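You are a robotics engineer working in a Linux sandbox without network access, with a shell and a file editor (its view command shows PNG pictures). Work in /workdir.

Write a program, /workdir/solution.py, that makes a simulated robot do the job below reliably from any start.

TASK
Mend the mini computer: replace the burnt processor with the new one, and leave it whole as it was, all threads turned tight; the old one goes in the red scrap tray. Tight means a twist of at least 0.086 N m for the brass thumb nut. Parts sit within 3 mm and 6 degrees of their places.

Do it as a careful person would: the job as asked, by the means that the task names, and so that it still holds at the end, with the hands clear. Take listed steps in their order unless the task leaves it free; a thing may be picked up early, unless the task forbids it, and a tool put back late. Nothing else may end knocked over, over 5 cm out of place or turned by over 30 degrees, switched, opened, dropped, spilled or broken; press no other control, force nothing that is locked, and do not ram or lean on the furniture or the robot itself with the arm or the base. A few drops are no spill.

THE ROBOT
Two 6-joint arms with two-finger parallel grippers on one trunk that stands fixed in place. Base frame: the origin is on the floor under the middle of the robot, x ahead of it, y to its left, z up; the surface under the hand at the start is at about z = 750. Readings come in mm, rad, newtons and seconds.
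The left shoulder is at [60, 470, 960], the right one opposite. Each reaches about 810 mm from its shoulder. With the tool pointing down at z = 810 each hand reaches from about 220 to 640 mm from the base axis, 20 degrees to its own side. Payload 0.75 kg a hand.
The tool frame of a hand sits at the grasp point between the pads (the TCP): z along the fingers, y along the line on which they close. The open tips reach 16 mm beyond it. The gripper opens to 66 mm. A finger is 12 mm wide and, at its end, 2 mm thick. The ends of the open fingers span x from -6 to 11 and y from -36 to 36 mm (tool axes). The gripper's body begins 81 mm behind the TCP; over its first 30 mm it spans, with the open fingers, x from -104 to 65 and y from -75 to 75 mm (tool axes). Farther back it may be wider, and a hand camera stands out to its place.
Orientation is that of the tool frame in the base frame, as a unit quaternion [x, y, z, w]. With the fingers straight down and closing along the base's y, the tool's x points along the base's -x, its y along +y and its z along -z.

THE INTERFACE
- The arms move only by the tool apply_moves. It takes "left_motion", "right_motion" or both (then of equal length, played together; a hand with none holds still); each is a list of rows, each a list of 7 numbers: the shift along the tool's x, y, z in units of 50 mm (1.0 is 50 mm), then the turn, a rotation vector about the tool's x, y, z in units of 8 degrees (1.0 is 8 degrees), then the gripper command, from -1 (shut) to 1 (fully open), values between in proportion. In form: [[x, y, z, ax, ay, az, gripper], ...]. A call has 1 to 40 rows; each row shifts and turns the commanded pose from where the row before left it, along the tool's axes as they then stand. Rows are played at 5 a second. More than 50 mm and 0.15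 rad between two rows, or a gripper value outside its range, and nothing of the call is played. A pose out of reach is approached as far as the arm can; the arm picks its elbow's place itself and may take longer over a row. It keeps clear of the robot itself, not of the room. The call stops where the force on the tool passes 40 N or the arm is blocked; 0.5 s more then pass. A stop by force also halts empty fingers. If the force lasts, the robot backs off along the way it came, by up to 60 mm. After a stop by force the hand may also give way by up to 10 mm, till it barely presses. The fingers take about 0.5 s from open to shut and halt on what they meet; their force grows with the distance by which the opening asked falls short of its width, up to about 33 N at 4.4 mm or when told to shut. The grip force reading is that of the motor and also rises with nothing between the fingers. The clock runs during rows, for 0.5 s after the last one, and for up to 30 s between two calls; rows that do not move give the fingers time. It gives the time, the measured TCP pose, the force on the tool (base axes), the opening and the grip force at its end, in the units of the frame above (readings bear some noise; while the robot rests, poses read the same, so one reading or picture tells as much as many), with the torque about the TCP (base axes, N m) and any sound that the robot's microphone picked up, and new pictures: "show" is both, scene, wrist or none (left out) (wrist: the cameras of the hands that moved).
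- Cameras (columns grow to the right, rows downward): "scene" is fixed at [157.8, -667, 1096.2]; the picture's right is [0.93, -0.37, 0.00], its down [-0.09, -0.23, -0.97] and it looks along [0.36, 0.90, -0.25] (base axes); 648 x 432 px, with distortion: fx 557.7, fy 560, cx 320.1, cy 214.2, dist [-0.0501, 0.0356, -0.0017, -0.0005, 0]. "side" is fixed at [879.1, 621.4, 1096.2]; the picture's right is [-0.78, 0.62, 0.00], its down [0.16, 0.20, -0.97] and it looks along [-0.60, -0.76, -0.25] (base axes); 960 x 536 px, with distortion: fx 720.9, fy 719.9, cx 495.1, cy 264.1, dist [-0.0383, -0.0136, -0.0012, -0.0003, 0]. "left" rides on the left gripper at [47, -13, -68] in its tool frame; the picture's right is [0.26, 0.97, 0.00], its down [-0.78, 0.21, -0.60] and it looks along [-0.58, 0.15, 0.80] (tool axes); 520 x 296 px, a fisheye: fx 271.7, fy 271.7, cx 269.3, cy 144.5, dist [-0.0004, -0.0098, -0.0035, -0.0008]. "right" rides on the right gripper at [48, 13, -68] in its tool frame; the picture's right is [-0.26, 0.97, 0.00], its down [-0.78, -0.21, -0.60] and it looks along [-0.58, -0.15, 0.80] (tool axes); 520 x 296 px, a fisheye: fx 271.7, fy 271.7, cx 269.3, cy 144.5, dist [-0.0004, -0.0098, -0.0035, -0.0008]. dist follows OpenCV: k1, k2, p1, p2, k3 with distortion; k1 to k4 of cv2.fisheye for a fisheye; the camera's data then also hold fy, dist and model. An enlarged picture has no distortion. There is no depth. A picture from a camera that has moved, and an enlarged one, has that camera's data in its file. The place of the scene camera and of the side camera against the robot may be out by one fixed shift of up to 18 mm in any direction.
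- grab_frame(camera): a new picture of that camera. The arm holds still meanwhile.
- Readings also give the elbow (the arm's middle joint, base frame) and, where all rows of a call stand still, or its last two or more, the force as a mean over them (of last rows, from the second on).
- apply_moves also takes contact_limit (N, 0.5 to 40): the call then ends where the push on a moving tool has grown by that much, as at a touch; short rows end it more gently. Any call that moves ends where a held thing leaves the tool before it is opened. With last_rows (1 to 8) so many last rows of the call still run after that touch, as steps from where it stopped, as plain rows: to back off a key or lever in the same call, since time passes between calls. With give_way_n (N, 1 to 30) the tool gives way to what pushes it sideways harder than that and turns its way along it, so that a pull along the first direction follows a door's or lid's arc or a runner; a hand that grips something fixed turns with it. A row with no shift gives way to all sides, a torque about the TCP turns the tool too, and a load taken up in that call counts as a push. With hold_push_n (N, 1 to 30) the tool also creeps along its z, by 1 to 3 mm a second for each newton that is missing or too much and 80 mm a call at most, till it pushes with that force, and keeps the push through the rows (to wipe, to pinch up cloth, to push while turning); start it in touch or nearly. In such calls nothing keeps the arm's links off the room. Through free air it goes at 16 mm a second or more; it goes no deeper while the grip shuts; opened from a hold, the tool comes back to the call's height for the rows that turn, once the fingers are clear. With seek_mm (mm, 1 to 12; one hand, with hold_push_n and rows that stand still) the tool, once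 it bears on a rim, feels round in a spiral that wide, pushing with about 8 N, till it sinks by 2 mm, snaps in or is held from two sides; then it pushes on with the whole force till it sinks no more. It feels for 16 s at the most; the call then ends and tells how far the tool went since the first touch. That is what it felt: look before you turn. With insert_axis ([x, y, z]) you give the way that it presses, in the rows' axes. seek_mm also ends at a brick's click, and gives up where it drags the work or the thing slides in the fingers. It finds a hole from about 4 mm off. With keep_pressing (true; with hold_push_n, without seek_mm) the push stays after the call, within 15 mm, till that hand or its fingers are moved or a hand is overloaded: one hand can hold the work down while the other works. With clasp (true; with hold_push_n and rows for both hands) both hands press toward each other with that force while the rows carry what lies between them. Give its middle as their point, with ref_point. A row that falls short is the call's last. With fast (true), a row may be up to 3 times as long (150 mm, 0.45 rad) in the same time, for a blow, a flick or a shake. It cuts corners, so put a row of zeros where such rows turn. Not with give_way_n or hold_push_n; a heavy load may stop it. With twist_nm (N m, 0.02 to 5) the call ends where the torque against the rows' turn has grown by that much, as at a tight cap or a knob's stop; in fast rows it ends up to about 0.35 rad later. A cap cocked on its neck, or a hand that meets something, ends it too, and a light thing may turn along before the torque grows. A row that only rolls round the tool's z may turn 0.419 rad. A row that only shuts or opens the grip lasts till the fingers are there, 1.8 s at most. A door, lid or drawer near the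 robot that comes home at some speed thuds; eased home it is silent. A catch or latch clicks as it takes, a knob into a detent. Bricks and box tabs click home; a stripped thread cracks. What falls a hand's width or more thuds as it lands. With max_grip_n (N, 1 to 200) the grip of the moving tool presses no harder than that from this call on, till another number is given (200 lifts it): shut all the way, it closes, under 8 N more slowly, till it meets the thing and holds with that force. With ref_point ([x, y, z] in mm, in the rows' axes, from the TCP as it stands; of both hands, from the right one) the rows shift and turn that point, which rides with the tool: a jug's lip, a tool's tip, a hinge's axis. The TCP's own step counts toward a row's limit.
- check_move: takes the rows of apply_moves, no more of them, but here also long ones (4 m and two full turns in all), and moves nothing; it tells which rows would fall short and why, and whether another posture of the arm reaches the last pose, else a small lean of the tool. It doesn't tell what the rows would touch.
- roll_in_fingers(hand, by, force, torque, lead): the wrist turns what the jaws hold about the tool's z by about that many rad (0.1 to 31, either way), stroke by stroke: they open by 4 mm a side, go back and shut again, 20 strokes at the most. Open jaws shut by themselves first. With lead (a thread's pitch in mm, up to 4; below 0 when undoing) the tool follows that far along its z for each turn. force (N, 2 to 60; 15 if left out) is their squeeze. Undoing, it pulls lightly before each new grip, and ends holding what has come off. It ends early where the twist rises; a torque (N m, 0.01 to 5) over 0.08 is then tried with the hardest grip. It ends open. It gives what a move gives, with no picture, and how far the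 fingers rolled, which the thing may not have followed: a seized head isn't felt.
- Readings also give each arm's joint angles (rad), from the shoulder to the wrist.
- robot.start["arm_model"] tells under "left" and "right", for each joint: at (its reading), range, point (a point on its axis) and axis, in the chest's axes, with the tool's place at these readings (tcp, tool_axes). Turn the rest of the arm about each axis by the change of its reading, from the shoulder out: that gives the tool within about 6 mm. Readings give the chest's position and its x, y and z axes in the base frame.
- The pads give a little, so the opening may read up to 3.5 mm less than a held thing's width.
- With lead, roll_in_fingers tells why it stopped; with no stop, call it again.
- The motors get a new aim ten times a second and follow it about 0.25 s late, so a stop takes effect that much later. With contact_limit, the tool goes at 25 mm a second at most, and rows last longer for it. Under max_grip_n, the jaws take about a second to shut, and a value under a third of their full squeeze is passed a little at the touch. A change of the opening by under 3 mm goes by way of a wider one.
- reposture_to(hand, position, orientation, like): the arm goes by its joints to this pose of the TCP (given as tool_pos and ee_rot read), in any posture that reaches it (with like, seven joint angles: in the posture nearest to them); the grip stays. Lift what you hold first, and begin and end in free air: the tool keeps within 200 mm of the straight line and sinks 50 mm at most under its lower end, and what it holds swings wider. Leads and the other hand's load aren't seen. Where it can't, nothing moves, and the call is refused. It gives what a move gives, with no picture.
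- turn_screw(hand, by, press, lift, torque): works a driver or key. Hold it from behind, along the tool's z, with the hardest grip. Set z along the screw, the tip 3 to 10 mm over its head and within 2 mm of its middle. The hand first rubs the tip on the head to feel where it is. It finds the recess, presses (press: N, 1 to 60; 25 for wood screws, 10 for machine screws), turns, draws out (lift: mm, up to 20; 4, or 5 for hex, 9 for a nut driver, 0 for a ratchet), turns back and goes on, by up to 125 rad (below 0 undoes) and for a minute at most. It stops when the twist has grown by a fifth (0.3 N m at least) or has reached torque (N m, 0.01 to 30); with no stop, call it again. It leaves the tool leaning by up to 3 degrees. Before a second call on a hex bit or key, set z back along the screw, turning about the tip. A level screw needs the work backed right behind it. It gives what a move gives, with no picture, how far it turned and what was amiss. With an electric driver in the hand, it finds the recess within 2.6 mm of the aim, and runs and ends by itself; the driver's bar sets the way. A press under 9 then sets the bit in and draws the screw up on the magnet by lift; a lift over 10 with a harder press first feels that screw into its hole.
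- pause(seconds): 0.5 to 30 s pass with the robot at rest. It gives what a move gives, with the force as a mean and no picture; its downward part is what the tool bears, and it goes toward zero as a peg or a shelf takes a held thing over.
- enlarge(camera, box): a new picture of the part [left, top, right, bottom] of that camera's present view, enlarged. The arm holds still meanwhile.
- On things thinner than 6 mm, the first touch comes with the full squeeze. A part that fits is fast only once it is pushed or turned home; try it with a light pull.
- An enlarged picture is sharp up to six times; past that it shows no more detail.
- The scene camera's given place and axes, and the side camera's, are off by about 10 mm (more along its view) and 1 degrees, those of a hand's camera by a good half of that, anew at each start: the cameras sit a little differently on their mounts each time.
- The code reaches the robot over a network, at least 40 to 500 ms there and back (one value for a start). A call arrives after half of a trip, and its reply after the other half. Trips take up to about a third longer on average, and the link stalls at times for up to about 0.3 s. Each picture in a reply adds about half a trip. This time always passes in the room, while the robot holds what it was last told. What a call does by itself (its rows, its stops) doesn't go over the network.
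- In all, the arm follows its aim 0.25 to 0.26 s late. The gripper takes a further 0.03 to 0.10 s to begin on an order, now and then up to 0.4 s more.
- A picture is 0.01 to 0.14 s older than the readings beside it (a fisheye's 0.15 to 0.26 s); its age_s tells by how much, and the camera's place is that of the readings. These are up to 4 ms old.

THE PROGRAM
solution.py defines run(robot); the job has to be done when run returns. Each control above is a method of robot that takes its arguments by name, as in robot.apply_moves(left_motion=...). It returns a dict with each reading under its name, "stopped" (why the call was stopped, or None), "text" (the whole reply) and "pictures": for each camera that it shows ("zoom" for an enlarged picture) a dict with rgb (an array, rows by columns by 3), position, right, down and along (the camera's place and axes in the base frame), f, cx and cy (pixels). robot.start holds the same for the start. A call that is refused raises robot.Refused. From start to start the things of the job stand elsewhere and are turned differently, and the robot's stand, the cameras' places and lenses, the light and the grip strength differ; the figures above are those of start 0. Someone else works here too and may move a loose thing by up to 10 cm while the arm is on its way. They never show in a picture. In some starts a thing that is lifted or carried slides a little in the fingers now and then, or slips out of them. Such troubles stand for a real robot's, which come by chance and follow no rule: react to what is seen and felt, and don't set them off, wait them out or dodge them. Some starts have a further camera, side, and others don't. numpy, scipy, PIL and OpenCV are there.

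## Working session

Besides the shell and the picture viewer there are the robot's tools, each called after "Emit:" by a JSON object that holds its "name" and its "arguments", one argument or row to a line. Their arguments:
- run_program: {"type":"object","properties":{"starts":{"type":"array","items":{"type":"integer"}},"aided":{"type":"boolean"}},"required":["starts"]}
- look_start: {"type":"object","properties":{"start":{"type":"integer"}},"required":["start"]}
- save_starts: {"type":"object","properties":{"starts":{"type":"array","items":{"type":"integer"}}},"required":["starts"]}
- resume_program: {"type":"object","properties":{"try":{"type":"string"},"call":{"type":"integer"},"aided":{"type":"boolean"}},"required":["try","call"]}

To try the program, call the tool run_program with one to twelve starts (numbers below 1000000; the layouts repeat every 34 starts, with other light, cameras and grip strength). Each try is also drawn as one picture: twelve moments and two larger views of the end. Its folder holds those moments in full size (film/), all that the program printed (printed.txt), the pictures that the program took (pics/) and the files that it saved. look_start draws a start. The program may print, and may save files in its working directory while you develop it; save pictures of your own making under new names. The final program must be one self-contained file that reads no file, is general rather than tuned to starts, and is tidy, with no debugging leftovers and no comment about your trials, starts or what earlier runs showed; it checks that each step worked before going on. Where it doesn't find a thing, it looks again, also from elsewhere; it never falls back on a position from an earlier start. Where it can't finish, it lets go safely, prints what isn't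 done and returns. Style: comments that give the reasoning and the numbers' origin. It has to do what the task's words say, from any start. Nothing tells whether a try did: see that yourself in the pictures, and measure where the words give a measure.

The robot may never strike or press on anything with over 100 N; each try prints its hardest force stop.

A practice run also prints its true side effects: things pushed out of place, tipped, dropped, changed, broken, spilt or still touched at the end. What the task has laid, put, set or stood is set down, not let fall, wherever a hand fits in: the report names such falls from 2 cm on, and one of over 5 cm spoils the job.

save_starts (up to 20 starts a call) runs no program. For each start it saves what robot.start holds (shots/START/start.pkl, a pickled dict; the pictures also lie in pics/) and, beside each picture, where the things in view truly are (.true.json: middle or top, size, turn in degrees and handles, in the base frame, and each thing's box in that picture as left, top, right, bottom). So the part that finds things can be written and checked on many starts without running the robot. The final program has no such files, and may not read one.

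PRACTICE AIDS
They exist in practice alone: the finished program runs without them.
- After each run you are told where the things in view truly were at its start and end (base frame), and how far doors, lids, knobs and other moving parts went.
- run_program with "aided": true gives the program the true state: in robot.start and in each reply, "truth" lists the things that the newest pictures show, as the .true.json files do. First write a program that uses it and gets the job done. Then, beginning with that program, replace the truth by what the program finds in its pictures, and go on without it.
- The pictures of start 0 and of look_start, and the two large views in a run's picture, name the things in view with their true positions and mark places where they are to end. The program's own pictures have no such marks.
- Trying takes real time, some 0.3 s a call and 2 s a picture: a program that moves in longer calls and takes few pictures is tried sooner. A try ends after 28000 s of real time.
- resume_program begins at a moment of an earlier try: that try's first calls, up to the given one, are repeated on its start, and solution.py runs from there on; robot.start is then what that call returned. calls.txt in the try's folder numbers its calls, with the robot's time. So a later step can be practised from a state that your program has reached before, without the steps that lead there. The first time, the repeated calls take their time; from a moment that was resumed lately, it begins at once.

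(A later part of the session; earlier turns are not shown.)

Emit:
{"name": "run_program", "arguments": {
  "starts": [264,265,266,267,268,269,270,271,272,273,274]
}}

```text
start 264: the program ran to its end; ended at 1084 s after 720 calls; force stops 0; side effects: none; picture: runs/043_start264/film.png
truly, at the start (base frame, mm): opened mini computer middle [399.0, 137.0, 787.0], turned -132.0 degrees; new processor middle [360.0, 342.0, 764.0], turned -79.0 degrees; finned heat sink middle [399.0, 137.0, 786.0], turned -132.0 degrees; blue clamp bar middle [399.0, 137.0, 800.0], turned -132.0 degrees; brass thumb nut middle [430.0, 171.0, 809.0], turned -132.0 degrees; brass thumb nut middle [368.0, 103.0, 809.0], turned -132.0 degrees; fan bracket middle [399.0, 137.0, 814.0], turned -132.0 degrees; red scrap tray top [415.0, -110.0, 754.0], turned -90.0 degrees; chip rest middle [360.0, 342.0, 756.0], turned -79.0 degrees; red scrap tray middle [415.0, -110.0, 761.0], turned -90.0 degrees; laptop bottom cover middle [610.0, 493.0, 752.0], turned -95.0 degrees; microfibre cloth middle [613.0, 188.0, 753.0]; steel screw dish middle [750.0, 250.0, 765.0], turned -90.0 degrees; kitchen scale tare button middle [584.0, -140.0, 769.0], slid to -0.0 (shut 0.0, open 2.0); mains adapter middle [788.0, 420.0, 765.0], turned -93.0 degrees; bit holder cover middle [759.0, 573.0, 794.0], turned -90.0 degrees
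truly, at the end (base frame, mm): opened mini computer middle [393.0, 138.0, 787.0], turned -125.0 degrees; new processor middle [393.0, 138.0, 773.0], turned -125.0 degrees; finned heat sink middle [393.0, 139.0, 786.0], turned -126.0 degrees; blue clamp bar middle [393.0, 139.0, 800.0], turned -126.0 degrees; brass thumb nut middle [420.0, 176.0, 809.0], turned -51.0 degrees; fan bracket middle [393.0, 138.0, 814.0], turned -125.0 degrees; burnt processor middle [412.0, -107.0, 756.0], turned -46.0 degrees; red scrap tray top [412.0, -107.0, 754.0], turned -90.0 degrees; chip rest middle [360.0, 342.0, 756.0], turned -79.0 degrees; laptop bottom cover middle [610.0, 493.0, 752.0], turned -95.0 degrees; red scrap tray middle [412.0, -107.0, 761.0], turned -90.0 degrees
truly, parts that move: kitchen scale tare button slides from 0 (shut) to 2 (open) mm: -0 at the start, -0 to -0 on the way, -0 at the end; tools drawer slides from 0 (shut) to 380 (open) mm: 0 at the start, 0 to 0 on the way, 0 at the end; cables drawer slides from 0 (shut) to 380 (open) mm: 0 at the start, 0 to 0 on the way, 0 at the end
The computer is mended.

start 265: the program ran to its end; ended at 1143 s after 702 calls; force stops 0; side effects: none; picture: runs/043_start265/film.png
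truly, at the start (base frame, mm): opened mini computer middle [430.0, 134.0, 787.0], turned -85.0 degrees; new processor middle [437.0, 284.0, 764.0], turned -94.0 degrees; finned heat sink middle [430.0, 134.0, 786.0], turned -85.0 degrees; blue clamp bar middle [430.0, 134.0, 800.0], turned -85.0 degrees; fan bracket middle [430.0, 134.0, 814.0], turned -85.0 degrees; red scrap tray top [415.0, -110.0, 754.0], turned -90.0 degrees; chip rest middle [437.0, 284.0, 756.0], turned -94.0 degrees; red scrap tray middle [415.0, -110.0, 761.0], turned -90.0 degrees; microfibre cloth middle [613.0, 188.0, 753.0]; kitchen scale tare button middle [584.0, -140.0, 769.0], slid to -0.0 (shut 0.0, open 2.0)
truly, at the end (base frame, mm): opened mini computer middle [414.0, 143.0, 787.0], turned -88.0 degrees; new processor middle [414.0, 142.0, 773.0], turned -88.0 degrees; finned heat sink middle [413.0, 143.0, 786.0], turned -88.0 degrees; blue clamp bar middle [413.0, 143.0, 800.0], turned -88.0 degrees; fan bracket middle [414.0, 143.0, 814.0], turned -88.0 degrees; burnt processor middle [418.0, -111.0, 756.0], turned -44.0 degrees; red scrap tray top [419.0, -113.0, 754.0], turned -90.0 degrees; chip rest middle [437.0, 284.0, 756.0], turned -94.0 degrees; laptop bottom cover middle [610.0, 493.0, 752.0], turned -95.0 degrees; red scrap tray middle [419.0, -113.0, 761.0], turned -90.0 degrees; kitchen scale tare button middle [584.0, -140.0, 769.0], slid to -0.0 (shut 0.0, open 2.0)
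truly, parts that move: kitchen scale tare button slides from 0 (shut) to 2 (open) mm: -0 at the start, -0 to -0 on the way, -0 at the end; fume fan switch slides from 0 (shut) to 12 (open) mm: 0 at the start, 0 to 0 on the way, 0 at the end; fume fan rotor turns from 0 (shut) to 360 (open) degrees: -0 at the start, -0 to -0 on the way, -0 at the end
Setback: the scrap tray isn't seen where it should be.
Setback: the scrap tray isn't seen where it should be.
The computer is mended.

start 266: the program ran to its end; ended at 965 s after 663 calls; force stops 0; side effects: none; picture: runs/043_start266/film.png
truly, at the start (base frame, mm): opened mini computer middle [450.0, 44.0, 787.0], turned -100.0 degrees; new processor middle [415.0, 252.0, 764.0], turned -90.0 degrees; finned heat sink middle [450.0, 44.0, 786.0], turned -100.0 degrees; blue clamp bar middle [450.0, 44.0, 800.0], turned -100.0 degrees; fan bracket middle [450.0, 44.0, 814.0], turned -100.0 degrees; red scrap tray top [465.0, -160.0, 754.0], turned -90.0 degrees; red scrap tray middle [465.0, -160.0, 761.0], turned -90.0 degrees; chip rest middle [415.0, 252.0, 756.0], turned -90.0 degrees; kitchen scale tare button middle [634.0, -190.0, 769.0], slid to -0.0 (shut 0.0, open 2.0); kitchen scale middle [720.0, -135.0, 759.0], turned -90.0 degrees; microfibre cloth middle [663.0, 138.0, 753.0]; tools drawer middle [494.0, 10.0, 587.0], slid to 0.0 (shut 0.0, open 380.0)
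truly, at the end (base frame, mm): opened mini computer middle [447.0, 52.0, 787.0], turned -98.0 degrees; new processor middle [447.0, 52.0, 773.0], turned -98.0 degrees; finned heat sink middle [447.0, 52.0, 786.0], turned -98.0 degrees; blue clamp bar middle [447.0, 52.0, 800.0], turned -98.0 degrees; fan bracket middle [447.0, 52.0, 814.0], turned -98.0 degrees; burnt processor middle [464.0, -153.0, 756.0], turned -141.0 degrees; red scrap tray top [463.0, -154.0, 754.0], turned -90.0 degrees; chip rest middle [415.0, 252.0, 756.0], turned -90.0 degrees; red scrap tray middle [463.0, -154.0, 761.0], turned -90.0 degrees; laptop bottom cover middle [660.0, 443.0, 752.0], turned -95.0 degrees
truly, parts that move: kitchen scale tare button slides from 0 (shut) to 2 (open) mm: -0 at the start, -0 to -0 on the way, -0 at the end; tools drawer slides from 0 (shut) to 380 (open) mm: 0 at the start, 0 to 0 on the way, 0 at the end; cables drawer slides from 0 (shut) to 380 (open) mm: 0 at the start, 0 to 0 on the way, 0 at the end; drives drawer slides from 0 (shut) to 380 (open) mm: 0 at the start, 0 to 0 on the way, 0 at the end
The computer is mended.

start 267: the program ran to its end; ended at 1285 s after 713 calls; force stops 0; side effects: none; picture: runs/043_start267/film.png
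truly, at the start (base frame, mm): opened mini computer middle [416.0, 131.0, 787.0], turned -84.0 degrees; new processor middle [313.0, 366.0, 764.0], turned -79.0 degrees; finned heat sink middle [416.0, 131.0, 786.0], turned -84.0 degrees; blue clamp bar middle [416.0, 131.0, 800.0], turned -84.0 degrees; fan bracket middle [416.0, 131.0, 814.0], turned -84.0 degrees; red scrap tray top [415.0, -60.0, 754.0], turned -90.0 degrees; red scrap tray middle [415.0, -60.0, 761.0], turned -90.0 degrees; chip rest middle [313.0, 366.0, 756.0], turned -79.0 degrees; kitchen scale tare button middle [584.0, -90.0, 769.0], slid to -0.0 (shut 0.0, open 2.0); kitchen scale middle [670.0, -35.0, 759.0], turned -90.0 degrees; microfibre cloth middle [613.0, 238.0, 753.0]; tools drawer middle [444.0, 110.0, 587.0], slid to 0.0 (shut 0.0, open 380.0)
truly, at the end (base frame, mm): opened mini computer middle [410.0, 136.0, 787.0], turned -85.0 degrees; new processor middle [410.0, 136.0, 773.0], turned -85.0 degrees; finned heat sink middle [410.0, 136.0, 786.0], turned -85.0 degrees; blue clamp bar middle [410.0, 135.0, 800.0], turned -86.0 degrees; fan bracket middle [410.0, 136.0, 814.0], turned -85.0 degrees; burnt processor middle [412.0, -54.0, 756.0], turned -132.0 degrees; red scrap tray top [411.0, -56.0, 754.0], turned -91.0 degrees; chip rest middle [313.0, 366.0, 756.0], turned -79.0 degrees; laptop bottom cover middle [610.0, 543.0, 752.0], turned -95.0 degrees; microfibre cloth middle [613.0, 238.0, 753.0]
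truly, parts that move: kitchen scale tare button slides from 0 (shut) to 2 (open) mm: -0 at the start, -0 to -0 on the way, -0 at the end; tools drawer slides from 0 (shut) to 380 (open) mm: 0 at the start, 0 to 0 on the way, 0 at the end; fume fan switch slides from 0 (shut) to 12 (open) mm: 0 at the start, 0 to 0 on the way, 0 at the end
Setback: the fingers didn't get down beside the burnt processor.
The computer is mended.

start 268: the program ran to its end; ended at 999 s after 701 calls; force stops 0; side effects: none; picture: runs/043_start268/film.png
truly, at the start (base frame, mm): opened mini computer middle [468.0, 41.0, 787.0], turned -72.0 degrees; new processor middle [434.0, 248.0, 764.0], turned -119.0 degrees; finned heat sink middle [468.0, 41.0, 786.0], turned -72.0 degrees; blue clamp bar middle [468.0, 41.0, 800.0], turned -72.0 degrees; fan bracket middle [468.0, 41.0, 814.0], turned -72.0 degrees; red scrap tray top [515.0, -160.0, 754.0], turned -90.0 degrees; red scrap tray middle [515.0, -160.0, 761.0], turned -90.0 degrees; chip rest middle [434.0, 248.0, 756.0], turned -119.0 degrees; kitchen scale tare button middle [684.0, -190.0, 769.0], slid to -0.0 (shut 0.0, open 2.0)
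truly, at the end (base frame, mm): opened mini computer middle [466.0, 43.0, 787.0], turned -72.0 degrees; new processor middle [466.0, 42.0, 773.0], turned -72.0 degrees; finned heat sink middle [466.0, 43.0, 786.0], turned -72.0 degrees; blue clamp bar middle [466.0, 42.0, 800.0], turned -73.0 degrees; fan bracket middle [466.0, 43.0, 814.0], turned -72.0 degrees; burnt processor middle [512.0, -157.0, 756.0], turned -146.0 degrees; red scrap tray top [515.0, -160.0, 754.0], turned -90.0 degrees; chip rest middle [434.0, 248.0, 756.0], turned -119.0 degrees; red scrap tray middle [515.0, -160.0, 761.0], turned -90.0 degrees
truly, parts that move: kitchen scale tare button slides from 0 (shut) to 2 (open) mm: -0 at the start, -0 to -0 on the way, -0 at the end; cables drawer slides from 0 (shut) to 380 (open) mm: 0 at the start, 0 to 0 on the way, 0 at the end; drives drawer slides from 0 (shut) to 380 (open) mm: 0 at the start, 0 to 0 on the way, 0 at the end
Setback: the heat sink doesn't go all the way down.
The computer is mended.

start 269: the program ran to its end; ended at 1061 s after 594 calls; force stops 0; side effects: none; picture: runs/043_start269/film.png
truly, at the start (base frame, mm): opened mini computer middle [410.0, 211.0, 787.0], turned -91.0 degrees; new processor middle [569.0, 204.0, 764.0], turned -106.0 degrees; finned heat sink middle [410.0, 211.0, 786.0], turned -91.0 degrees; blue clamp bar middle [410.0, 211.0, 800.0], turned -91.0 degrees; fan bracket middle [410.0, 211.0, 814.0], turned -91.0 degrees; red scrap tray top [433.0, 13.0, 754.0], turned 40.0 degrees; red scrap tray middle [433.0, 13.0, 761.0], turned 40.0 degrees; chip rest middle [569.0, 204.0, 756.0], turned -106.0 degrees; marker pen middle [460.0, -10.0, 577.0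], turned -85.0 degrees; kitchen scale tare button middle [684.0, -140.0, 769.0], slid to -0.0 (shut 0.0, open 2.0); tools drawer middle [544.0, 60.0, 587.0], slid to 0.0 (shut 0.0, open 380.0)
truly, at the end (base frame, mm): opened mini computer middle [405.0, 211.0, 787.0], turned -89.0 degrees; new processor middle [405.0, 211.0, 773.0], turned -90.0 degrees; finned heat sink middle [405.0, 211.0, 786.0], turned -90.0 degrees; blue clamp bar middle [405.0, 211.0, 800.0], turned -90.0 degrees; fan bracket middle [405.0, 211.0, 814.0], turned -90.0 degrees; burnt processor middle [432.0, 18.0, 756.0], turned -140.0 degrees; red scrap tray top [429.0, 15.0, 754.0], turned 39.0 degrees; chip rest middle [569.0, 204.0, 756.0], turned -107.0 degrees
truly, parts that move: kitchen scale tare button slides from 0 (shut) to 2 (open) mm: -0 at the start, -0 to -0 on the way, -0 at the end; tools drawer slides from 0 (shut) to 380 (open) mm: 0 at the start, 0 to 0 on the way, 0 at the end
The computer is mended.

start 270: the program ran to its end; ended at 982 s after 679 calls; force stops 0; side effects: none; picture: runs/043_start270/film.png
truly, at the start (base frame, mm): opened mini computer middle [361.0, 10.0, 787.0], turned -125.0 degrees; new processor middle [381.0, 189.0, 764.0], turned -107.0 degrees; finned heat sink middle [361.0, 10.0, 786.0], turned -125.0 degrees; blue clamp bar middle [361.0, 10.0, 800.0], turned -125.0 degrees; fan bracket middle [361.0, 10.0, 814.0], turned -125.0 degrees; red scrap tray top [415.0, -210.0, 754.0], turned -90.0 degrees; red scrap tray middle [415.0, -210.0, 761.0], turned -90.0 degrees; chip rest middle [381.0, 189.0, 756.0], turned -107.0 degrees; kitchen scale tare button middle [584.0, -240.0, 769.0], slid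 to -0.0 (shut 0.0, open 2.0); kitchen scale middle [670.0, -185.0, 759.0], turned -90.0 degrees
truly, at the end (base frame, mm): opened mini computer middle [353.0, 18.0, 787.0], turned -127.0 degrees; new processor middle [353.0, 18.0, 773.0], turned -127.0 degrees; finned heat sink middle [353.0, 18.0, 786.0], turned -128.0 degrees; fan bracket middle [353.0, 18.0, 814.0], turned -127.0 degrees; burnt processor middle [415.0, -208.0, 756.0], turned -54.0 degrees; red scrap tray top [414.0, -208.0, 754.0], turned -90.0 degrees; red scrap tray middle [414.0, -208.0, 761.0], turned -90.0 degrees; chip rest middle [381.0, 189.0, 756.0], turned -107.0 degrees; kitchen scale tare button middle [584.0, -240.0, 769.0], slid to -0.0 (shut 0.0, open 2.0); laptop bottom cover middle [610.0, 393.0, 752.0], turned -95.0 degrees
truly, parts that move: kitchen scale tare button slides from 0 (shut) to 2 (open) mm: -0 at the start, -0 to -0 on the way, -0 at the end; drives drawer slides from 0 (shut) to 380 (open) mm: 0 at the start, 0 to 0 on the way, 0 at the end; fume fan switch slides from 0 (shut) to 12 (open) mm: 0 at the start, 0 to 0 on the way, 0 at the end
The computer is mended.

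start 271: the program ran to its end; ended at 1024 s after 628 calls; force stops 0; side effects: none; picture: runs/043_start271/film.png
truly, at the start (base frame, mm): opened mini computer middle [383.0, 125.0, 787.0], turned -66.0 degrees; new processor middle [319.0, 329.0, 764.0], turned -93.0 degrees; finned heat sink middle [383.0, 125.0, 786.0], turned -66.0 degrees; blue clamp bar middle [383.0, 125.0, 800.0], turned -66.0 degrees; brass thumb nut middle [364.0, 167.0, 809.0], turned -66.0 degrees; fan bracket middle [383.0, 125.0, 814.0], turned -66.0 degrees; red scrap tray top [415.0, -60.0, 754.0], turned -90.0 degrees; red scrap tray middle [415.0, -60.0, 761.0], turned -90.0 degrees; chip rest middle [319.0, 329.0, 756.0], turned -93.0 degrees; kitchen scale tare button middle [584.0, -90.0, 769.0], slid to -0.0 (shut 0.0, open 2.0); microfibre cloth middle [613.0, 238.0, 753.0]
truly, at the end (base frame, mm): opened mini computer middle [385.0, 130.0, 787.0], turned -67.0 degrees; new processor middle [385.0, 130.0, 773.0], turned -67.0 degrees; finned heat sink middle [385.0, 130.0, 786.0], turned -68.0 degrees; blue clamp bar middle [384.0, 130.0, 800.0], turned -67.0 degrees; fan bracket middle [385.0, 130.0, 814.0], turned -67.0 degrees; burnt processor middle [413.0, -57.0, 756.0], turned -40.0 degrees; red scrap tray top [412.0, -57.0, 754.0], turned -90.0 degrees; chip rest middle [319.0, 329.0, 756.0], turned -93.0 degrees; laptop bottom cover middle [610.0, 543.0, 752.0], turned -95.0 degrees; microfibre cloth middle [613.0, 238.0, 753.0]
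truly, parts that move: kitchen scale tare button slides from 0 (shut) to 2 (open) mm: -0 at the start, -0 to -0 on the way, -0 at the end
The computer is mended.

start 272: the program ran to its end; ended at 1417 s after 770 calls; force stops 0; side effects: none; picture: runs/043_start272/film.png
truly, at the start (base frame, mm): opened mini computer middle [471.0, 51.0, 787.0], turned -78.0 degrees; new processor middle [424.0, 281.0, 764.0], turned -105.0 degrees; finned heat sink middle [471.0, 51.0, 786.0], turned -78.0 degrees; blue clamp bar middle [471.0, 51.0, 800.0], turned -78.0 degrees; fan bracket middle [471.0, 51.0, 814.0], turned -78.0 degrees; red scrap tray top [515.0, -160.0, 754.0], turned -90.0 degrees; chip rest middle [424.0, 281.0, 756.0], turned -105.0 degrees; red scrap tray middle [515.0, -160.0, 761.0], turned -90.0 degrees; microfibre cloth middle [713.0, 138.0, 753.0]; kitchen scale tare button middle [684.0, -190.0, 769.0], slid to -0.0 (shut 0.0, open 2.0)
truly, at the end (base frame, mm): opened mini computer middle [464.0, 59.0, 787.0], turned -78.0 degrees; new processor middle [464.0, 59.0, 773.0], turned -78.0 degrees; finned heat sink middle [464.0, 59.0, 786.0], turned -79.0 degrees; blue clamp bar middle [464.0, 59.0, 800.0], turned -79.0 degrees; fan bracket middle [464.0, 59.0, 814.0], turned -78.0 degrees; burnt processor middle [512.0, -155.0, 756.0], turned -145.0 degrees; red scrap tray top [512.0, -156.0, 754.0], turned -90.0 degrees; chip rest middle [424.0, 281.0, 756.0], turned -105.0 degrees; red scrap tray middle [512.0, -156.0, 761.0], turned -90.0 degrees
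truly, parts that move: kitchen scale tare button slides from 0 (shut) to 2 (open) mm: -0 at the start, -0 to -0 on the way, -0 at the end; cables drawer slides from 0 (shut) to 380 (open) mm: 0 at the start, 0 to 0 on the way, 0 at the end; drives drawer slides from 0 (shut) to 380 (open) mm: 0 at the start, 0 to 0 on the way, 0 at the end
Setback: the left arm was stopped: stopped in row 8 (left hand): the held thing left the tool; the commanded pose is now the measured one.
The computer is mended.

start 273: the program ran to its end; ended at 1107 s after 749 calls; force stops 0; side effects: none; picture: runs/043_start273/film.png
truly, at the start (base frame, mm): opened mini computer middle [419.0, -42.0, 787.0], turned -133.0 degrees; new processor middle [385.0, 161.0, 764.0], turned -116.0 degrees; finned heat sink middle [419.0, -42.0, 786.0], turned -133.0 degrees; blue clamp bar middle [419.0, -42.0, 800.0], turned -133.0 degrees; fan bracket middle [419.0, -42.0, 814.0], turned -133.0 degrees; red scrap tray top [465.0, -260.0, 754.0], turned -90.0 degrees; red scrap tray middle [465.0, -260.0, 761.0], turned -90.0 degrees; chip rest middle [385.0, 161.0, 756.0], turned -116.0 degrees; kitchen scale tare button middle [634.0, -290.0, 769.0], slid to -0.0 (shut 0.0, open 2.0)
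truly, at the end (base frame, mm): opened mini computer middle [420.0, -41.0, 787.0], turned -133.0 degrees; new processor middle [420.0, -41.0, 773.0], turned -133.0 degrees; finned heat sink middle [420.0, -40.0, 786.0], turned -133.0 degrees; blue clamp bar middle [421.0, -40.0, 800.0], turned -133.0 degrees; fan bracket middle [420.0, -41.0, 814.0], turned -133.0 degrees; burnt processor middle [468.0, -253.0, 756.0], turned -63.0 degrees; red scrap tray top [463.0, -255.0, 754.0], turned -90.0 degrees; red scrap tray middle [463.0, -255.0, 761.0], turned -90.0 degrees; chip rest middle [388.0, 162.0, 756.0], turned -114.0 degrees; kitchen scale tare button middle [634.0, -290.0, 769.0], slid to -0.0 (shut 0.0, open 2.0); laptop bottom cover middle [660.0, 343.0, 752.0], turned -95.0 degrees
truly, parts that move: kitchen scale tare button slides from 0 (shut) to 2 (open) mm: -0 at the start, -0 to -0 on the way, -0 at the end; drives drawer slides from 0 (shut) to 380 (open) mm: 0 at the start, 0 to 0 on the way, 0 at the end
Setback: a thumb nut isn't seen where it should be.
The computer is mended.

start 274: the program ran to its end; ended at 1180 s after 750 calls; force stops 0; side effects: none; picture: runs/043_start274/film.png
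truly, at the start (base frame, mm): opened mini computer middle [469.0, 30.0, 787.0], turned -108.0 degrees; new processor middle [400.0, 189.0, 764.0], turned -74.0 degrees; finned heat sink middle [469.0, 30.0, 786.0], turned -108.0 degrees; fan bracket middle [469.0, 30.0, 814.0], turned -108.0 degrees; red scrap tray top [465.0, -210.0, 754.0], turned -90.0 degrees; chip rest middle [400.0, 189.0, 756.0], turned -74.0 degrees; red scrap tray middle [465.0, -210.0, 761.0], turned -90.0 degrees
truly, at the end (base frame, mm): opened mini computer middle [476.0, 36.0, 787.0], turned -107.0 degrees; new processor middle [476.0, 36.0, 773.0], turned -107.0 degrees; finned heat sink middle [476.0, 36.0, 786.0], turned -107.0 degrees; blue clamp bar middle [476.0, 36.0, 800.0], turned -108.0 degrees; fan bracket middle [476.0, 36.0, 814.0], turned -107.0 degrees; burnt processor middle [463.0, -204.0, 756.0], turned -148.0 degrees; red scrap tray top [463.0, -204.0, 754.0], turned -90.0 degrees; chip rest middle [375.0, 185.0, 756.0], turned -77.0 degrees; red scrap tray middle [463.0, -204.0, 761.0], turned -90.0 degrees; laptop bottom cover middle [660.0, 393.0, 752.0], turned -95.0 degrees; kitchen scale tare button middle [634.0, -240.0, 769.0], slid to -0.0 (shut 0.0, open 2.0)
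truly, parts that move: kitchen scale tare button slides from 0 (shut) to 2 (open) mm: -0 at the start, -0 to -0 on the way, -0 at the end; drives drawer slides from 0 (shut) to 380 (open) mm: 0 at the start, 0 to 0 on the way, 0 at the end
Setback: the thumb nut has rolled out of the fingers.
The computer is mended.
```

Emit:
{"name": "run_program", "arguments": {
  "starts": [275,276,277,278,279,280,281,282,283,284,285]
}}

```text
start 275: the program ran to its end; ended at 1155 s after 731 calls; force stops 0; side effects: none; picture: runs/044_start275/film.png
truly, at the start (base frame, mm): opened mini computer middle [452.0, 75.0, 787.0], turned -149.0 degrees; new processor middle [406.0, 260.0, 764.0], turned -79.0 degrees; finned heat sink middle [452.0, 75.0, 786.0], turned -149.0 degrees; blue clamp bar middle [452.0, 75.0, 800.0], turned -149.0 degrees; brass thumb nut middle [492.0, 99.0, 809.0], turned -149.0 degrees; brass thumb nut middle [413.0, 51.0, 809.0], turned -149.0 degrees; fan bracket middle [452.0, 75.0, 814.0], turned -149.0 degrees; red scrap tray top [465.0, -160.0, 754.0], turned -90.0 degrees; red scrap tray middle [465.0, -160.0, 761.0], turned -90.0 degrees; chip rest middle [406.0, 260.0, 756.0], turned -79.0 degrees; kitchen scale tare button middle [634.0, -190.0, 769.0], slid to -0.0 (shut 0.0, open 2.0); kitchen scale middle [720.0, -135.0, 759.0], turned -90.0 degrees
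truly, at the end (base frame, mm): opened mini computer middle [445.0, 67.0, 787.0], turned -151.0 degrees; new processor middle [445.0, 67.0, 773.0], turned -152.0 degrees; finned heat sink middle [445.0, 68.0, 786.0], turned -151.0 degrees; blue clamp bar middle [446.0, 68.0, 800.0], turned -152.0 degrees; brass thumb nut middle [486.0, 89.0, 809.0], turned 78.0 degrees; brass thumb nut middle [405.0, 46.0, 809.0], turned -69.0 degrees; fan bracket middle [445.0, 67.0, 814.0], turned -151.0 degrees; burnt processor middle [466.0, -156.0, 756.0], turned 128.0 degrees; red scrap tray top [465.0, -160.0, 754.0], turned -90.0 degrees; chip rest middle [406.0, 260.0, 756.0], turned -79.0 degrees; red scrap tray middle [465.0, -160.0, 761.0], turned -90.0 degrees; laptop bottom cover middle [660.0, 443.0, 752.0], turned -95.0 degrees
truly, parts that move: kitchen scale tare button slides from 0 (shut) to 2 (open) mm: -0 at the start, -0 to -0 on the way, -0 at the end; fume fan switch slides from 0 (shut) to 12 (open) mm: 0 at the start, 0 to 0 on the way, 0 at the end
Setback: the thumb nut has rolled out of the fingers.
Setback: the thumb nut has rolled out of the fingers.
Setback: the fan bracket isn't seen where it should be.
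The computer is mended.

start 276: the program ran to its end; ended at 1204 s after 769 calls; force stops 2, the hardest at 40 N; side effects: none; picture: runs/044_start276/film.png
truly, at the start (base frame, mm): opened mini computer middle [425.0, 152.0, 787.0], turned -79.0 degrees; new processor middle [322.0, 311.0, 764.0], turned -119.0 degrees; finned heat sink middle [425.0, 152.0, 786.0], turned -79.0 degrees; blue clamp bar middle [425.0, 152.0, 800.0], turned -79.0 degrees; fan bracket middle [425.0, 152.0, 814.0], turned -79.0 degrees; red scrap tray top [415.0, -60.0, 754.0], turned -90.0 degrees; red scrap tray middle [415.0, -60.0, 761.0], turned -90.0 degrees; kitchen scale tare button middle [584.0, -90.0, 769.0], slid to -0.0 (shut 0.0, open 2.0); chip rest middle [322.0, 311.0, 756.0], turned -119.0 degrees; kitchen scale middle [670.0, -35.0, 759.0], turned -90.0 degrees; microfibre cloth middle [613.0, 238.0, 753.0]
truly, at the end (base frame, mm): opened mini computer middle [427.0, 154.0, 787.0], turned -77.0 degrees; new processor middle [428.0, 154.0, 773.0], turned -77.0 degrees; finned heat sink middle [427.0, 154.0, 786.0], turned -77.0 degrees; blue clamp bar middle [427.0, 154.0, 800.0], turned -77.0 degrees; fan bracket middle [427.0, 154.0, 814.0], turned -77.0 degrees; burnt processor middle [416.0, -60.0, 756.0], turned -42.0 degrees; red scrap tray top [418.0, -61.0, 754.0], turned -90.0 degrees; chip rest middle [322.0, 311.0, 756.0], turned -119.0 degrees; laptop bottom cover middle [610.0, 543.0, 752.0], turned -95.0 degrees; microfibre cloth middle [613.0, 238.0, 753.0]
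truly, parts that move: kitchen scale tare button slides from 0 (shut) to 2 (open) mm: -0 at the start, -0 to -0 on the way, -0 at the end; fume fan switch slides from 0 (shut) to 12 (open) mm: 0 at the start, 0 to 0 on the way, 0 at the end; fume fan rotor turns from 0 (shut) to 360 (open) degrees: -0 at the start, -0 to -0 on the way, -0 at the end
Setback: the fan bracket is caught.
Setback: the left arm was stopped: stopped in row 14 (left hand): the held thing left the tool; the commanded pose is now the measured one.
Setback: the left arm was stopped: stopped in row 1 (left hand): the held thing left the tool; the commanded pose is now the measured one.
Setback: the fingers didn't close on the burnt processor.
The computer is mended.

start 277: the program ran to its end; ended at 1238 s after 656 calls; force stops 0; side effects: none; picture: runs/044_start277/film.png
truly, at the start (base frame, mm): opened mini computer middle [451.0, 179.0, 787.0], turned -99.0 degrees; new processor middle [391.0, 360.0, 764.0], turned -91.0 degrees; finned heat sink middle [451.0, 179.0, 786.0], turned -99.0 degrees; blue clamp bar middle [451.0, 179.0, 800.0], turned -99.0 degrees; fan bracket middle [451.0, 179.0, 814.0], turned -99.0 degrees; red scrap tray top [465.0, -60.0, 754.0], turned -90.0 degrees; red scrap tray middle [465.0, -60.0, 761.0], turned -90.0 degrees; chip rest middle [391.0, 360.0, 756.0], turned -91.0 degrees; kitchen scale tare button middle [634.0, -90.0, 769.0], slid to -0.0 (shut 0.0, open 2.0); laptop bottom cover middle [660.0, 543.0, 752.0], turned -95.0 degrees; microfibre cloth middle [663.0, 238.0, 753.0]; kitchen scale middle [720.0, -35.0, 759.0], turned -90.0 degrees; tools drawer middle [494.0, 110.0, 587.0], slid to 0.0 (shut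 0.0, open 380.0)
truly, at the end (base frame, mm): opened mini computer middle [437.0, 189.0, 787.0], turned -99.0 degrees; new processor middle [437.0, 189.0, 773.0], turned -99.0 degrees; finned heat sink middle [437.0, 189.0, 786.0], turned -99.0 degrees; blue clamp bar middle [437.0, 190.0, 800.0], turned -100.0 degrees; fan bracket middle [437.0, 189.0, 814.0], turned -99.0 degrees; burnt processor middle [463.0, -53.0, 756.0], turned -46.0 degrees; red scrap tray top [463.0, -55.0, 754.0], turned -90.0 degrees; chip rest middle [391.0, 360.0, 756.0], turned -91.0 degrees; laptop bottom cover middle [660.0, 543.0, 752.0], turned -95.0 degrees
truly, parts that move: kitchen scale tare button slides from 0 (shut) to 2 (open) mm: -0 at the start, -0 to -0 on the way, -0 at the end; tools drawer slides from 0 (shut) to 380 (open) mm: 0 at the start, 0 to 0 on the way, 0 at the end; cables drawer slides from 0 (shut) to 380 (open) mm: 0 at the start, 0 to 0 on the way, 0 at the end; fume fan switch slides from 0 (shut) to 12 (open) mm: 0 at the start, 0 to 0 on the way, 0 at the end; drives drawer slides from 0 (shut) to 380 (open) mm: 0 at the start, 0 to 0 on the way, 0 at the end
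Setback: the left arm was stopped: stopped in row 8 (left hand): the held thing left the tool; the commanded pose is now the measured one.
Setback: a thumb nut isn't seen where it should be.
The computer is mended.

start 278: the program ran to its end; ended at 1246 s after 721 calls; force stops 0; side effects: none; picture: runs/044_start278/film.png
truly, at the start (base frame, mm): opened mini computer middle [441.0, 93.0, 787.0], turned -103.0 degrees; new processor middle [391.0, 302.0, 764.0], turned -92.0 degrees; finned heat sink middle [441.0, 93.0, 786.0], turned -103.0 degrees; blue clamp bar middle [441.0, 93.0, 800.0], turned -103.0 degrees; fan bracket middle [441.0, 93.0, 814.0], turned -103.0 degrees; red scrap tray top [465.0, -110.0, 754.0], turned -90.0 degrees; red scrap tray middle [465.0, -110.0, 761.0], turned -90.0 degrees; chip rest middle [391.0, 302.0, 756.0], turned -92.0 degrees; kitchen scale tare button middle [634.0, -140.0, 769.0], slid to -0.0 (shut 0.0, open 2.0); microfibre cloth middle [663.0, 188.0, 753.0]; laptop bottom cover middle [660.0, 493.0, 752.0], turned -95.0 degrees; kitchen scale middle [720.0, -85.0, 759.0], turned -90.0 degrees
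truly, at the end (base frame, mm): opened mini computer middle [435.0, 98.0, 787.0], turned -100.0 degrees; new processor middle [435.0, 98.0, 773.0], turned -101.0 degrees; finned heat sink middle [435.0, 98.0, 786.0], turned -101.0 degrees; blue clamp bar middle [435.0, 98.0, 800.0], turned -101.0 degrees; fan bracket middle [435.0, 98.0, 814.0], turned -100.0 degrees; burnt processor middle [464.0, -104.0, 756.0], turned 132.0 degrees; red scrap tray top [462.0, -105.0, 754.0], turned -90.0 degrees; chip rest middle [391.0, 302.0, 756.0], turned -92.0 degrees; laptop bottom cover middle [660.0, 493.0, 752.0], turned -95.0 degrees; red scrap tray middle [462.0, -105.0, 761.0], turned -90.0 degrees
truly, parts that move: kitchen scale tare button slides from 0 (shut) to 2 (open) mm: -0 at the start, -0 to -0 on the way, -0 at the end; drives drawer slides from 0 (shut) to 380 (open) mm: 0 at the start, 0 to 0 on the way, 0 at the end; fume fan switch slides from 0 (shut) to 12 (open) mm: 0 at the start, 0 to 0 on the way, 0 at the end; tools drawer slides from 0 (shut) to 380 (open) mm: 0 at the start, 0 to 0 on the way, 0 at the end; cables drawer slides from 0 (shut) to 380 (open) mm: 0 at the start, 0 to 0 on the way, 0 at the end
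Setback: the heat sink doesn't go all the way down.
Setback: the burnt processor isn't seen where it should be.
The computer is mended.

start 279: the program ran to its end; ended at 1118 s after 686 calls; force stops 0; side effects: none; picture: runs/044_start279/film.png
truly, at the start (base frame, mm): opened mini computer middle [461.0, 72.0, 787.0], turned -98.0 degrees; new processor middle [492.0, 271.0, 764.0], turned -58.0 degrees; finned heat sink middle [461.0, 72.0, 786.0], turned -98.0 degrees; blue clamp bar middle [461.0, 72.0, 800.0], turned -98.0 degrees; fan bracket middle [461.0, 72.0, 814.0], turned -98.0 degrees; red scrap tray top [515.0, -160.0, 754.0], turned -90.0 degrees; red scrap tray middle [515.0, -160.0, 761.0], turned -90.0 degrees; chip rest middle [492.0, 271.0, 756.0], turned -58.0 degrees
truly, at the end (base frame, mm): opened mini computer middle [453.0, 73.0, 787.0], turned -98.0 degrees; new processor middle [453.0, 72.0, 773.0], turned -98.0 degrees; finned heat sink middle [453.0, 73.0, 786.0], turned -98.0 degrees; blue clamp bar middle [453.0, 73.0, 800.0], turned -98.0 degrees; fan bracket middle [453.0, 73.0, 814.0], turned -98.0 degrees; burnt processor middle [513.0, -156.0, 756.0], turned -147.0 degrees; red scrap tray top [513.0, -155.0, 754.0], turned -90.0 degrees; chip rest middle [492.0, 271.0, 756.0], turned -58.0 degrees; red scrap tray middle [513.0, -155.0, 761.0], turned -90.0 degrees
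truly, parts that move: tools drawer slides from 0 (shut) to 380 (open) mm: 0 at the start, 0 to 0 on the way, 0 at the end; kitchen scale tare button slides from 0 (shut) to 2 (open) mm: -0 at the start, -0 to -0 on the way, -0 at the end; drives drawer slides from 0 (shut) to 380 (open) mm: 0 at the start, 0 to 0 on the way, 0 at the end; fume fan switch slides from 0 (shut) to 12 (open) mm: 0 at the start, 0 to 0 on the way, 0 at the end
Setback: the heat sink doesn't go all the way down.
The computer is mended.

start 280: the program ran to its end; ended at 1016 s after 723 calls; force stops 0; side effects: none; picture: runs/044_start280/film.png
truly, at the start (base frame, mm): opened mini computer middle [459.0, -49.0, 787.0], turned -64.0 degrees; new processor middle [451.0, 173.0, 764.0], turned -83.0 degrees; finned heat sink middle [459.0, -49.0, 786.0], turned -64.0 degrees; blue clamp bar middle [459.0, -49.0, 800.0], turned -64.0 degrees; fan bracket middle [459.0, -49.0, 814.0], turned -64.0 degrees; red scrap tray top [515.0, -260.0, 754.0], turned -90.0 degrees; chip rest middle [451.0, 173.0, 756.0], turned -83.0 degrees; red scrap tray middle [515.0, -260.0, 761.0], turned -90.0 degrees; kitchen scale tare button middle [684.0, -290.0, 769.0], slid to -0.0 (shut 0.0, open 2.0); microfibre cloth middle [713.0, 38.0, 753.0]
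truly, at the end (base frame, mm): opened mini computer middle [460.0, -41.0, 787.0], turned -57.0 degrees; new processor middle [461.0, -41.0, 773.0], turned -57.0 degrees; finned heat sink middle [460.0, -41.0, 786.0], turned -58.0 degrees; blue clamp bar middle [461.0, -41.0, 800.0], turned -58.0 degrees; fan bracket middle [460.0, -41.0, 814.0], turned -57.0 degrees; burnt processor middle [514.0, -254.0, 756.0], turned -65.0 degrees; red scrap tray top [514.0, -255.0, 754.0], turned -90.0 degrees; red scrap tray middle [514.0, -255.0, 761.0], turned -90.0 degrees; chip rest middle [454.0, 172.0, 756.0], turned -83.0 degrees
truly, parts that move: kitchen scale tare button slides from 0 (shut) to 2 (open) mm: -0 at the start, -0 to -0 on the way, -0 at the end; orange screwdriver's swivel cap turns from 0 (shut) to 360 (open) degrees: 0 at the start, 0 to 0 on the way, 0 at the end
The computer is mended.

start 281: the program ran to its end; ended at 990 s after 713 calls; force stops 0; side effects: none; picture: runs/044_start281/film.png
truly, at the start (base frame, mm): opened mini computer middle [329.0, 122.0, 787.0], turned -91.0 degrees; new processor middle [470.0, 255.0, 764.0], turned -84.0 degrees; finned heat sink middle [329.0, 122.0, 786.0], turned -91.0 degrees; blue clamp bar middle [329.0, 122.0, 800.0], turned -91.0 degrees; fan bracket middle [329.0, 122.0, 814.0], turned -91.0 degrees; red scrap tray top [415.0, -110.0, 754.0], turned -90.0 degrees; red scrap tray middle [415.0, -110.0, 761.0], turned -90.0 degrees; chip rest middle [470.0, 255.0, 756.0], turned -84.0 degrees; kitchen scale tare button middle [584.0, -140.0, 769.0], slid to -0.0 (shut 0.0, open 2.0); laptop bottom cover middle [610.0, 493.0, 752.0], turned -95.0 degrees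; kitchen scale middle [670.0, -85.0, 759.0], turned -90.0 degrees; microfibre cloth middle [613.0, 188.0, 753.0]
truly, at the end (base frame, mm): opened mini computer middle [314.0, 133.0, 787.0], turned -92.0 degrees; new processor middle [313.0, 133.0, 773.0], turned -92.0 degrees; finned heat sink middle [313.0, 133.0, 786.0], turned -93.0 degrees; blue clamp bar middle [313.0, 133.0, 800.0], turned -93.0 degrees; fan bracket middle [314.0, 133.0, 814.0], turned -92.0 degrees; burnt processor middle [416.0, -106.0, 756.0], turned -46.0 degrees; red scrap tray top [414.0, -107.0, 754.0], turned -90.0 degrees; chip rest middle [470.0, 255.0, 756.0], turned -84.0 degrees; laptop bottom cover middle [610.0, 493.0, 752.0], turned -95.0 degrees; red scrap tray middle [414.0, -107.0, 761.0], turned -90.0 degrees; kitchen scale tare button middle [584.0, -140.0, 769.0], slid to -0.0 (shut 0.0, open 2.0)
truly, parts that move: kitchen scale tare button slides from 0 (shut) to 2 (open) mm: -0 at the start, -0 to -0 on the way, -0 at the end; fume fan switch slides from 0 (shut) to 12 (open) mm: 0 at the start, 0 to 0 on the way, 0 at the end; fume fan rotor turns from 0 (shut) to 360 (open) degrees: -0 at the start, -0 to -0 on the way, -0 at the end
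Setback: the thumb nut doesn't come off.
Setback: the heat sink doesn't go all the way down.
The computer is mended.

start 282: the program ran to its end; ended at 1000 s after 662 calls; force stops 0; side effects: none; picture: runs/044_start282/film.png
truly, at the start (base frame, mm): opened mini computer middle [333.0, 13.0, 787.0], turned -91.0 degrees; new processor middle [381.0, 189.0, 764.0], turned -109.0 degrees; finned heat sink middle [333.0, 13.0, 786.0], turned -91.0 degrees; blue clamp bar middle [333.0, 13.0, 800.0], turned -91.0 degrees; fan bracket middle [333.0, 13.0, 814.0], turned -91.0 degrees; red scrap tray top [396.0, -162.0, 754.0], turned -174.0 degrees; red scrap tray middle [396.0, -162.0, 761.0], turned -174.0 degrees; chip rest middle [381.0, 189.0, 756.0], turned -109.0 degrees; kitchen scale tare button middle [584.0, -290.0, 769.0], slid to -0.0 (shut 0.0, open 2.0); kitchen scale middle [670.0, -235.0, 759.0], turned -90.0 degrees; microfibre cloth middle [613.0, 38.0, 753.0]
truly, at the end (base frame, mm): opened mini computer middle [333.0, 8.0, 787.0], turned -89.0 degrees; new processor middle [333.0, 8.0, 773.0], turned -89.0 degrees; finned heat sink middle [333.0, 8.0, 786.0], turned -89.0 degrees; blue clamp bar middle [333.0, 8.0, 800.0], turned -89.0 degrees; fan bracket middle [333.0, 8.0, 814.0], turned -89.0 degrees; burnt processor middle [395.0, -160.0, 756.0], turned -47.0 degrees; red scrap tray top [395.0, -161.0, 754.0], turned -174.0 degrees; kitchen scale tare button middle [584.0, -290.0, 769.0], slid to -0.0 (shut 0.0, open 2.0); red scrap tray middle [395.0, -161.0, 761.0], turned -174.0 degrees; chip rest middle [381.0, 189.0, 756.0], turned -109.0 degrees; laptop bottom cover middle [610.0, 343.0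, 752.0], turned -95.0 degrees; kitchen scale middle [670.0, -235.0, 759.0], turned -90.0 degrees
truly, parts that move: kitchen scale tare button slides from 0 (shut) to 2 (open) mm: -0 at the start, -0 to -0 on the way, -0 at the end; fume fan switch slides from 0 (shut) to 12 (open) mm: 0 at the start, 0 to 0 on the way, 0 at the end; fume fan rotor turns from 0 (shut) to 360 (open) degrees: -0 at the start, -0 to -0 on the way, -0 at the end
Setback: the right hand doesn't reach the burnt processor.
The computer is mended.

start 283: the program ran to its end; ended at 1211 s after 833 calls; force stops 3, the hardest at 44 N; side effects: none; picture: runs/044_start283/film.png
truly, at the start (base frame, mm): opened mini computer middle [430.0, 44.0, 787.0], turned -79.0 degrees; new processor middle [453.0, 221.0, 764.0], turned -105.0 degrees; finned heat sink middle [430.0, 44.0, 786.0], turned -79.0 degrees; blue clamp bar middle [430.0, 44.0, 800.0], turned -79.0 degrees; fan bracket middle [430.0, 44.0, 814.0], turned -79.0 degrees; red scrap tray top [515.0, -210.0, 754.0], turned -90.0 degrees; chip rest middle [453.0, 221.0, 756.0], turned -105.0 degrees; red scrap tray middle [515.0, -210.0, 761.0], turned -90.0 degrees; kitchen scale tare button middle [684.0, -240.0, 769.0], slid to -0.0 (shut 0.0, open 2.0); microfibre cloth middle [713.0, 88.0, 753.0]
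truly, at the end (base frame, mm): opened mini computer middle [430.0, 53.0, 787.0], turned -76.0 degrees; new processor middle [430.0, 53.0, 773.0], turned -76.0 degrees; finned heat sink middle [430.0, 53.0, 786.0], turned -76.0 degrees; blue clamp bar middle [429.0, 53.0, 800.0], turned -76.0 degrees; fan bracket middle [430.0, 53.0, 814.0], turned -76.0 degrees; burnt processor middle [514.0, -204.0, 756.0], turned -61.0 degrees; red scrap tray top [514.0, -206.0, 754.0], turned -90.0 degrees; chip rest middle [452.0, 219.0, 756.0], turned -106.0 degrees; red scrap tray middle [514.0, -206.0, 761.0], turned -90.0 degrees
truly, parts that move: kitchen scale tare button slides from 0 (shut) to 2 (open) mm: -0 at the start, -0 to -0 on the way, -0 at the end; fume fan switch slides from 0 (shut) to 12 (open) mm: 0 at the start, 0 to 0 on the way, 0 at the end
Setback: the left arm was stopped: stopped in row 9 (left hand): the held thing left the tool; the commanded pose is now the measured one.
Setback: the left arm was stopped: stopped in row 5 (left hand): the held thing left the tool; the commanded pose is now the measured one.
Setback: the fingers didn't close on the burnt processor.
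The computer is mended.

start 284: the program ran to its end; ended at 1084 s after 754 calls; force stops 0; side effects: none; picture: runs/044_start284/film.png
truly, at the start (base frame, mm): opened mini computer middle [416.0, 42.0, 787.0], turned -60.0 degrees; new processor middle [457.0, 217.0, 764.0], turned -101.0 degrees; finned heat sink middle [416.0, 42.0, 786.0], turned -60.0 degrees; blue clamp bar middle [416.0, 42.0, 800.0], turned -60.0 degrees; fan bracket middle [416.0, 42.0, 814.0], turned -60.0 degrees; red scrap tray top [465.0, -160.0, 754.0], turned -90.0 degrees; chip rest middle [457.0, 217.0, 756.0], turned -101.0 degrees; red scrap tray middle [465.0, -160.0, 761.0], turned -90.0 degrees; kitchen scale tare button middle [634.0, -190.0, 769.0], slid to -0.0 (shut 0.0, open 2.0); microfibre cloth middle [663.0, 138.0, 753.0]
truly, at the end (base frame, mm): opened mini computer middle [415.0, 48.0, 787.0], turned -59.0 degrees; new processor middle [415.0, 48.0, 773.0], turned -59.0 degrees; finned heat sink middle [414.0, 48.0, 786.0], turned -59.0 degrees; blue clamp bar middle [414.0, 48.0, 800.0], turned -59.0 degrees; fan bracket middle [415.0, 48.0, 814.0], turned -59.0 degrees; burnt processor middle [463.0, -154.0, 756.0], turned -53.0 degrees; red scrap tray top [463.0, -155.0, 754.0], turned -90.0 degrees; chip rest middle [457.0, 217.0, 756.0], turned -101.0 degrees; red scrap tray middle [463.0, -155.0, 761.0], turned -90.0 degrees; laptop bottom cover middle [660.0, 443.0, 752.0], turned -95.0 degrees
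truly, parts that move: kitchen scale tare button slides from 0 (shut) to 2 (open) mm: -0 at the start, -0 to -0 on the way, -0 at the end; drives drawer slides from 0 (shut) to 380 (open) mm: 0 at the start, 0 to 0 on the way, 0 at the end; fume fan switch slides from 0 (shut) to 12 (open) mm: 0 at the start, 0 to 0 on the way, 0 at the end; fume fan rotor turns from 0 (shut) to 360 (open) degrees: -0 at the start, -0 to -0 on the way, -0 at the end
Setback: the thumb nut doesn't come off.
The computer is mended.

start 285: the program ran to its end; ended at 975 s after 623 calls; force stops 1, the hardest at 40 N; side effects: none; picture: runs/044_start285/film.png
truly, at the start (base frame, mm): opened mini computer middle [374.0, 102.0, 787.0], turned -87.0 degrees; new processor middle [400.0, 277.0, 764.0], turned -118.0 degrees; finned heat sink middle [374.0, 102.0, 786.0], turned -87.0 degrees; blue clamp bar middle [374.0, 102.0, 800.0], turned -87.0 degrees; fan bracket middle [374.0, 102.0, 814.0], turned -87.0 degrees; red scrap tray top [378.0, -58.0, 754.0], turned -179.0 degrees; red scrap tray middle [378.0, -58.0, 761.0], turned -179.0 degrees; chip rest middle [400.0, 277.0, 756.0], turned -118.0 degrees; laptop bottom cover middle [610.0, 443.0, 752.0], turned -95.0 degrees; kitchen scale tare button middle [584.0, -190.0, 769.0], slid to -0.0 (shut 0.0, open 2.0); microfibre cloth middle [613.0, 138.0, 753.0]; kitchen scale middle [670.0, -135.0, 759.0], turned -90.0 degrees
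truly, at the end (base frame, mm): opened mini computer middle [374.0, 107.0, 787.0], turned -88.0 degrees; new processor middle [374.0, 107.0, 773.0], turned -88.0 degrees; finned heat sink middle [374.0, 107.0, 786.0], turned -88.0 degrees; blue clamp bar middle [374.0, 107.0, 800.0], turned -88.0 degrees; fan bracket middle [374.0, 107.0, 814.0], turned -88.0 degrees; burnt processor middle [376.0, -56.0, 756.0], turned -127.0 degrees; red scrap tray top [375.0, -56.0, 754.0], turned -179.0 degrees; chip rest middle [400.0, 277.0, 756.0], turned -118.0 degrees; laptop bottom cover middle [610.0, 443.0, 752.0], turned -95.0 degrees; kitchen scale tare button middle [584.0, -190.0, 769.0], slid to -0.0 (shut 0.0, open 2.0)
truly, parts that move: kitchen scale tare button slides from 0 (shut) to 2 (open) mm: -0 at the start, -0 to -0 on the way, -0 at the end; fume fan switch slides from 0 (shut) to 12 (open) mm: 0 at the start, 0 to 0 on the way, 0 at the end
The computer is mended.
```

```bash
cd /workdir && cmp solution.py /tmp/solution_042.py && echo same; ls runs/044_start276 runs/044_start276/film; ls runs/044_start276/pics | wc -l; ls runs/044_start276/pics | tail -8; echo; cat runs/04[234]_start*/printed.txt | sed 's/stopped in row [0-9]* //' | sort | uniq -c | sort -rn; echo; grep -l "left the tool" runs/04[234]_start*/printed.txt; echo; grep -l Setback runs/04[234]_start*/printed.txt | wc -l; grep -nE "open\(|pickle|truth|imwrite|imread|\.save|\.load\(['\"]|/tmp|/workdir|start [0-9]|run [0-9]|TODO|debug" solution.py; grep -n "^import\|^from" solution.py; grep -n "print(" solution.py
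```

```text
same
runs/044_start276:
calls.txt
film
film.png
pics
printed.txt
solution.py

runs/044_start276/film:
00_0s.png
01_42s.png
02_91s.png
03_128s.png
04_185s.png
05_295s.png
06_408s.png
07_631s.png
08_739s.png
09_866s.png
10_1075s.png
11_1204s.png
414
816_zoom.json
816_zoom.png
818_zoom.json
818_zoom.png
820_zoom.json
820_zoom.png
826_zoom.json
826_zoom.png

     34 The computer is mended.
      8 Setback: the left arm was stopped: (left hand): the held thing left the tool; the commanded pose is now the measured one.
      5 Setback: the heat sink doesn't go all the way down.
      3 Setback: the thumb nut has rolled out of the fingers.
      3 Setback: a thumb nut isn't seen where it should be.
      2 Setback: the thumb nut doesn't come off.
      2 Setback: the scrap tray isn't seen where it should be.
      2 Setback: the fingers didn't close on the burnt processor.
      2 Setback: the fan bracket is caught.
      1 Setback: the right hand doesn't reach the burnt processor.
      1 Setback: the fingers didn't get down beside the burnt processor.
      1 Setback: the fan bracket isn't seen where it should be.
      1 Setback: the clamp bar isn't seen where it should be.
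      1 Setback: the burnt processor isn't seen where it should be.

runs/042_start252/printed.txt
runs/042_start257/printed.txt
runs/043_start272/printed.txt
runs/044_start276/printed.txt
runs/044_start277/printed.txt
runs/044_start283/printed.txt

21
10:import contextlib
11:import copy
12:import itertools
14:import cv2
15:import numpy as np
16:from scipy import ndimage
17:from scipy.optimize import least_squares
18:from scipy.spatial import ConvexHull
19:from scipy.spatial.transform import Rotation
2513:                print(f"Setback: {trouble}.")
2540:    print("Not done: " + "; ".join(name for name, *_ in left) + "." if left else "The computer is mended.")
```

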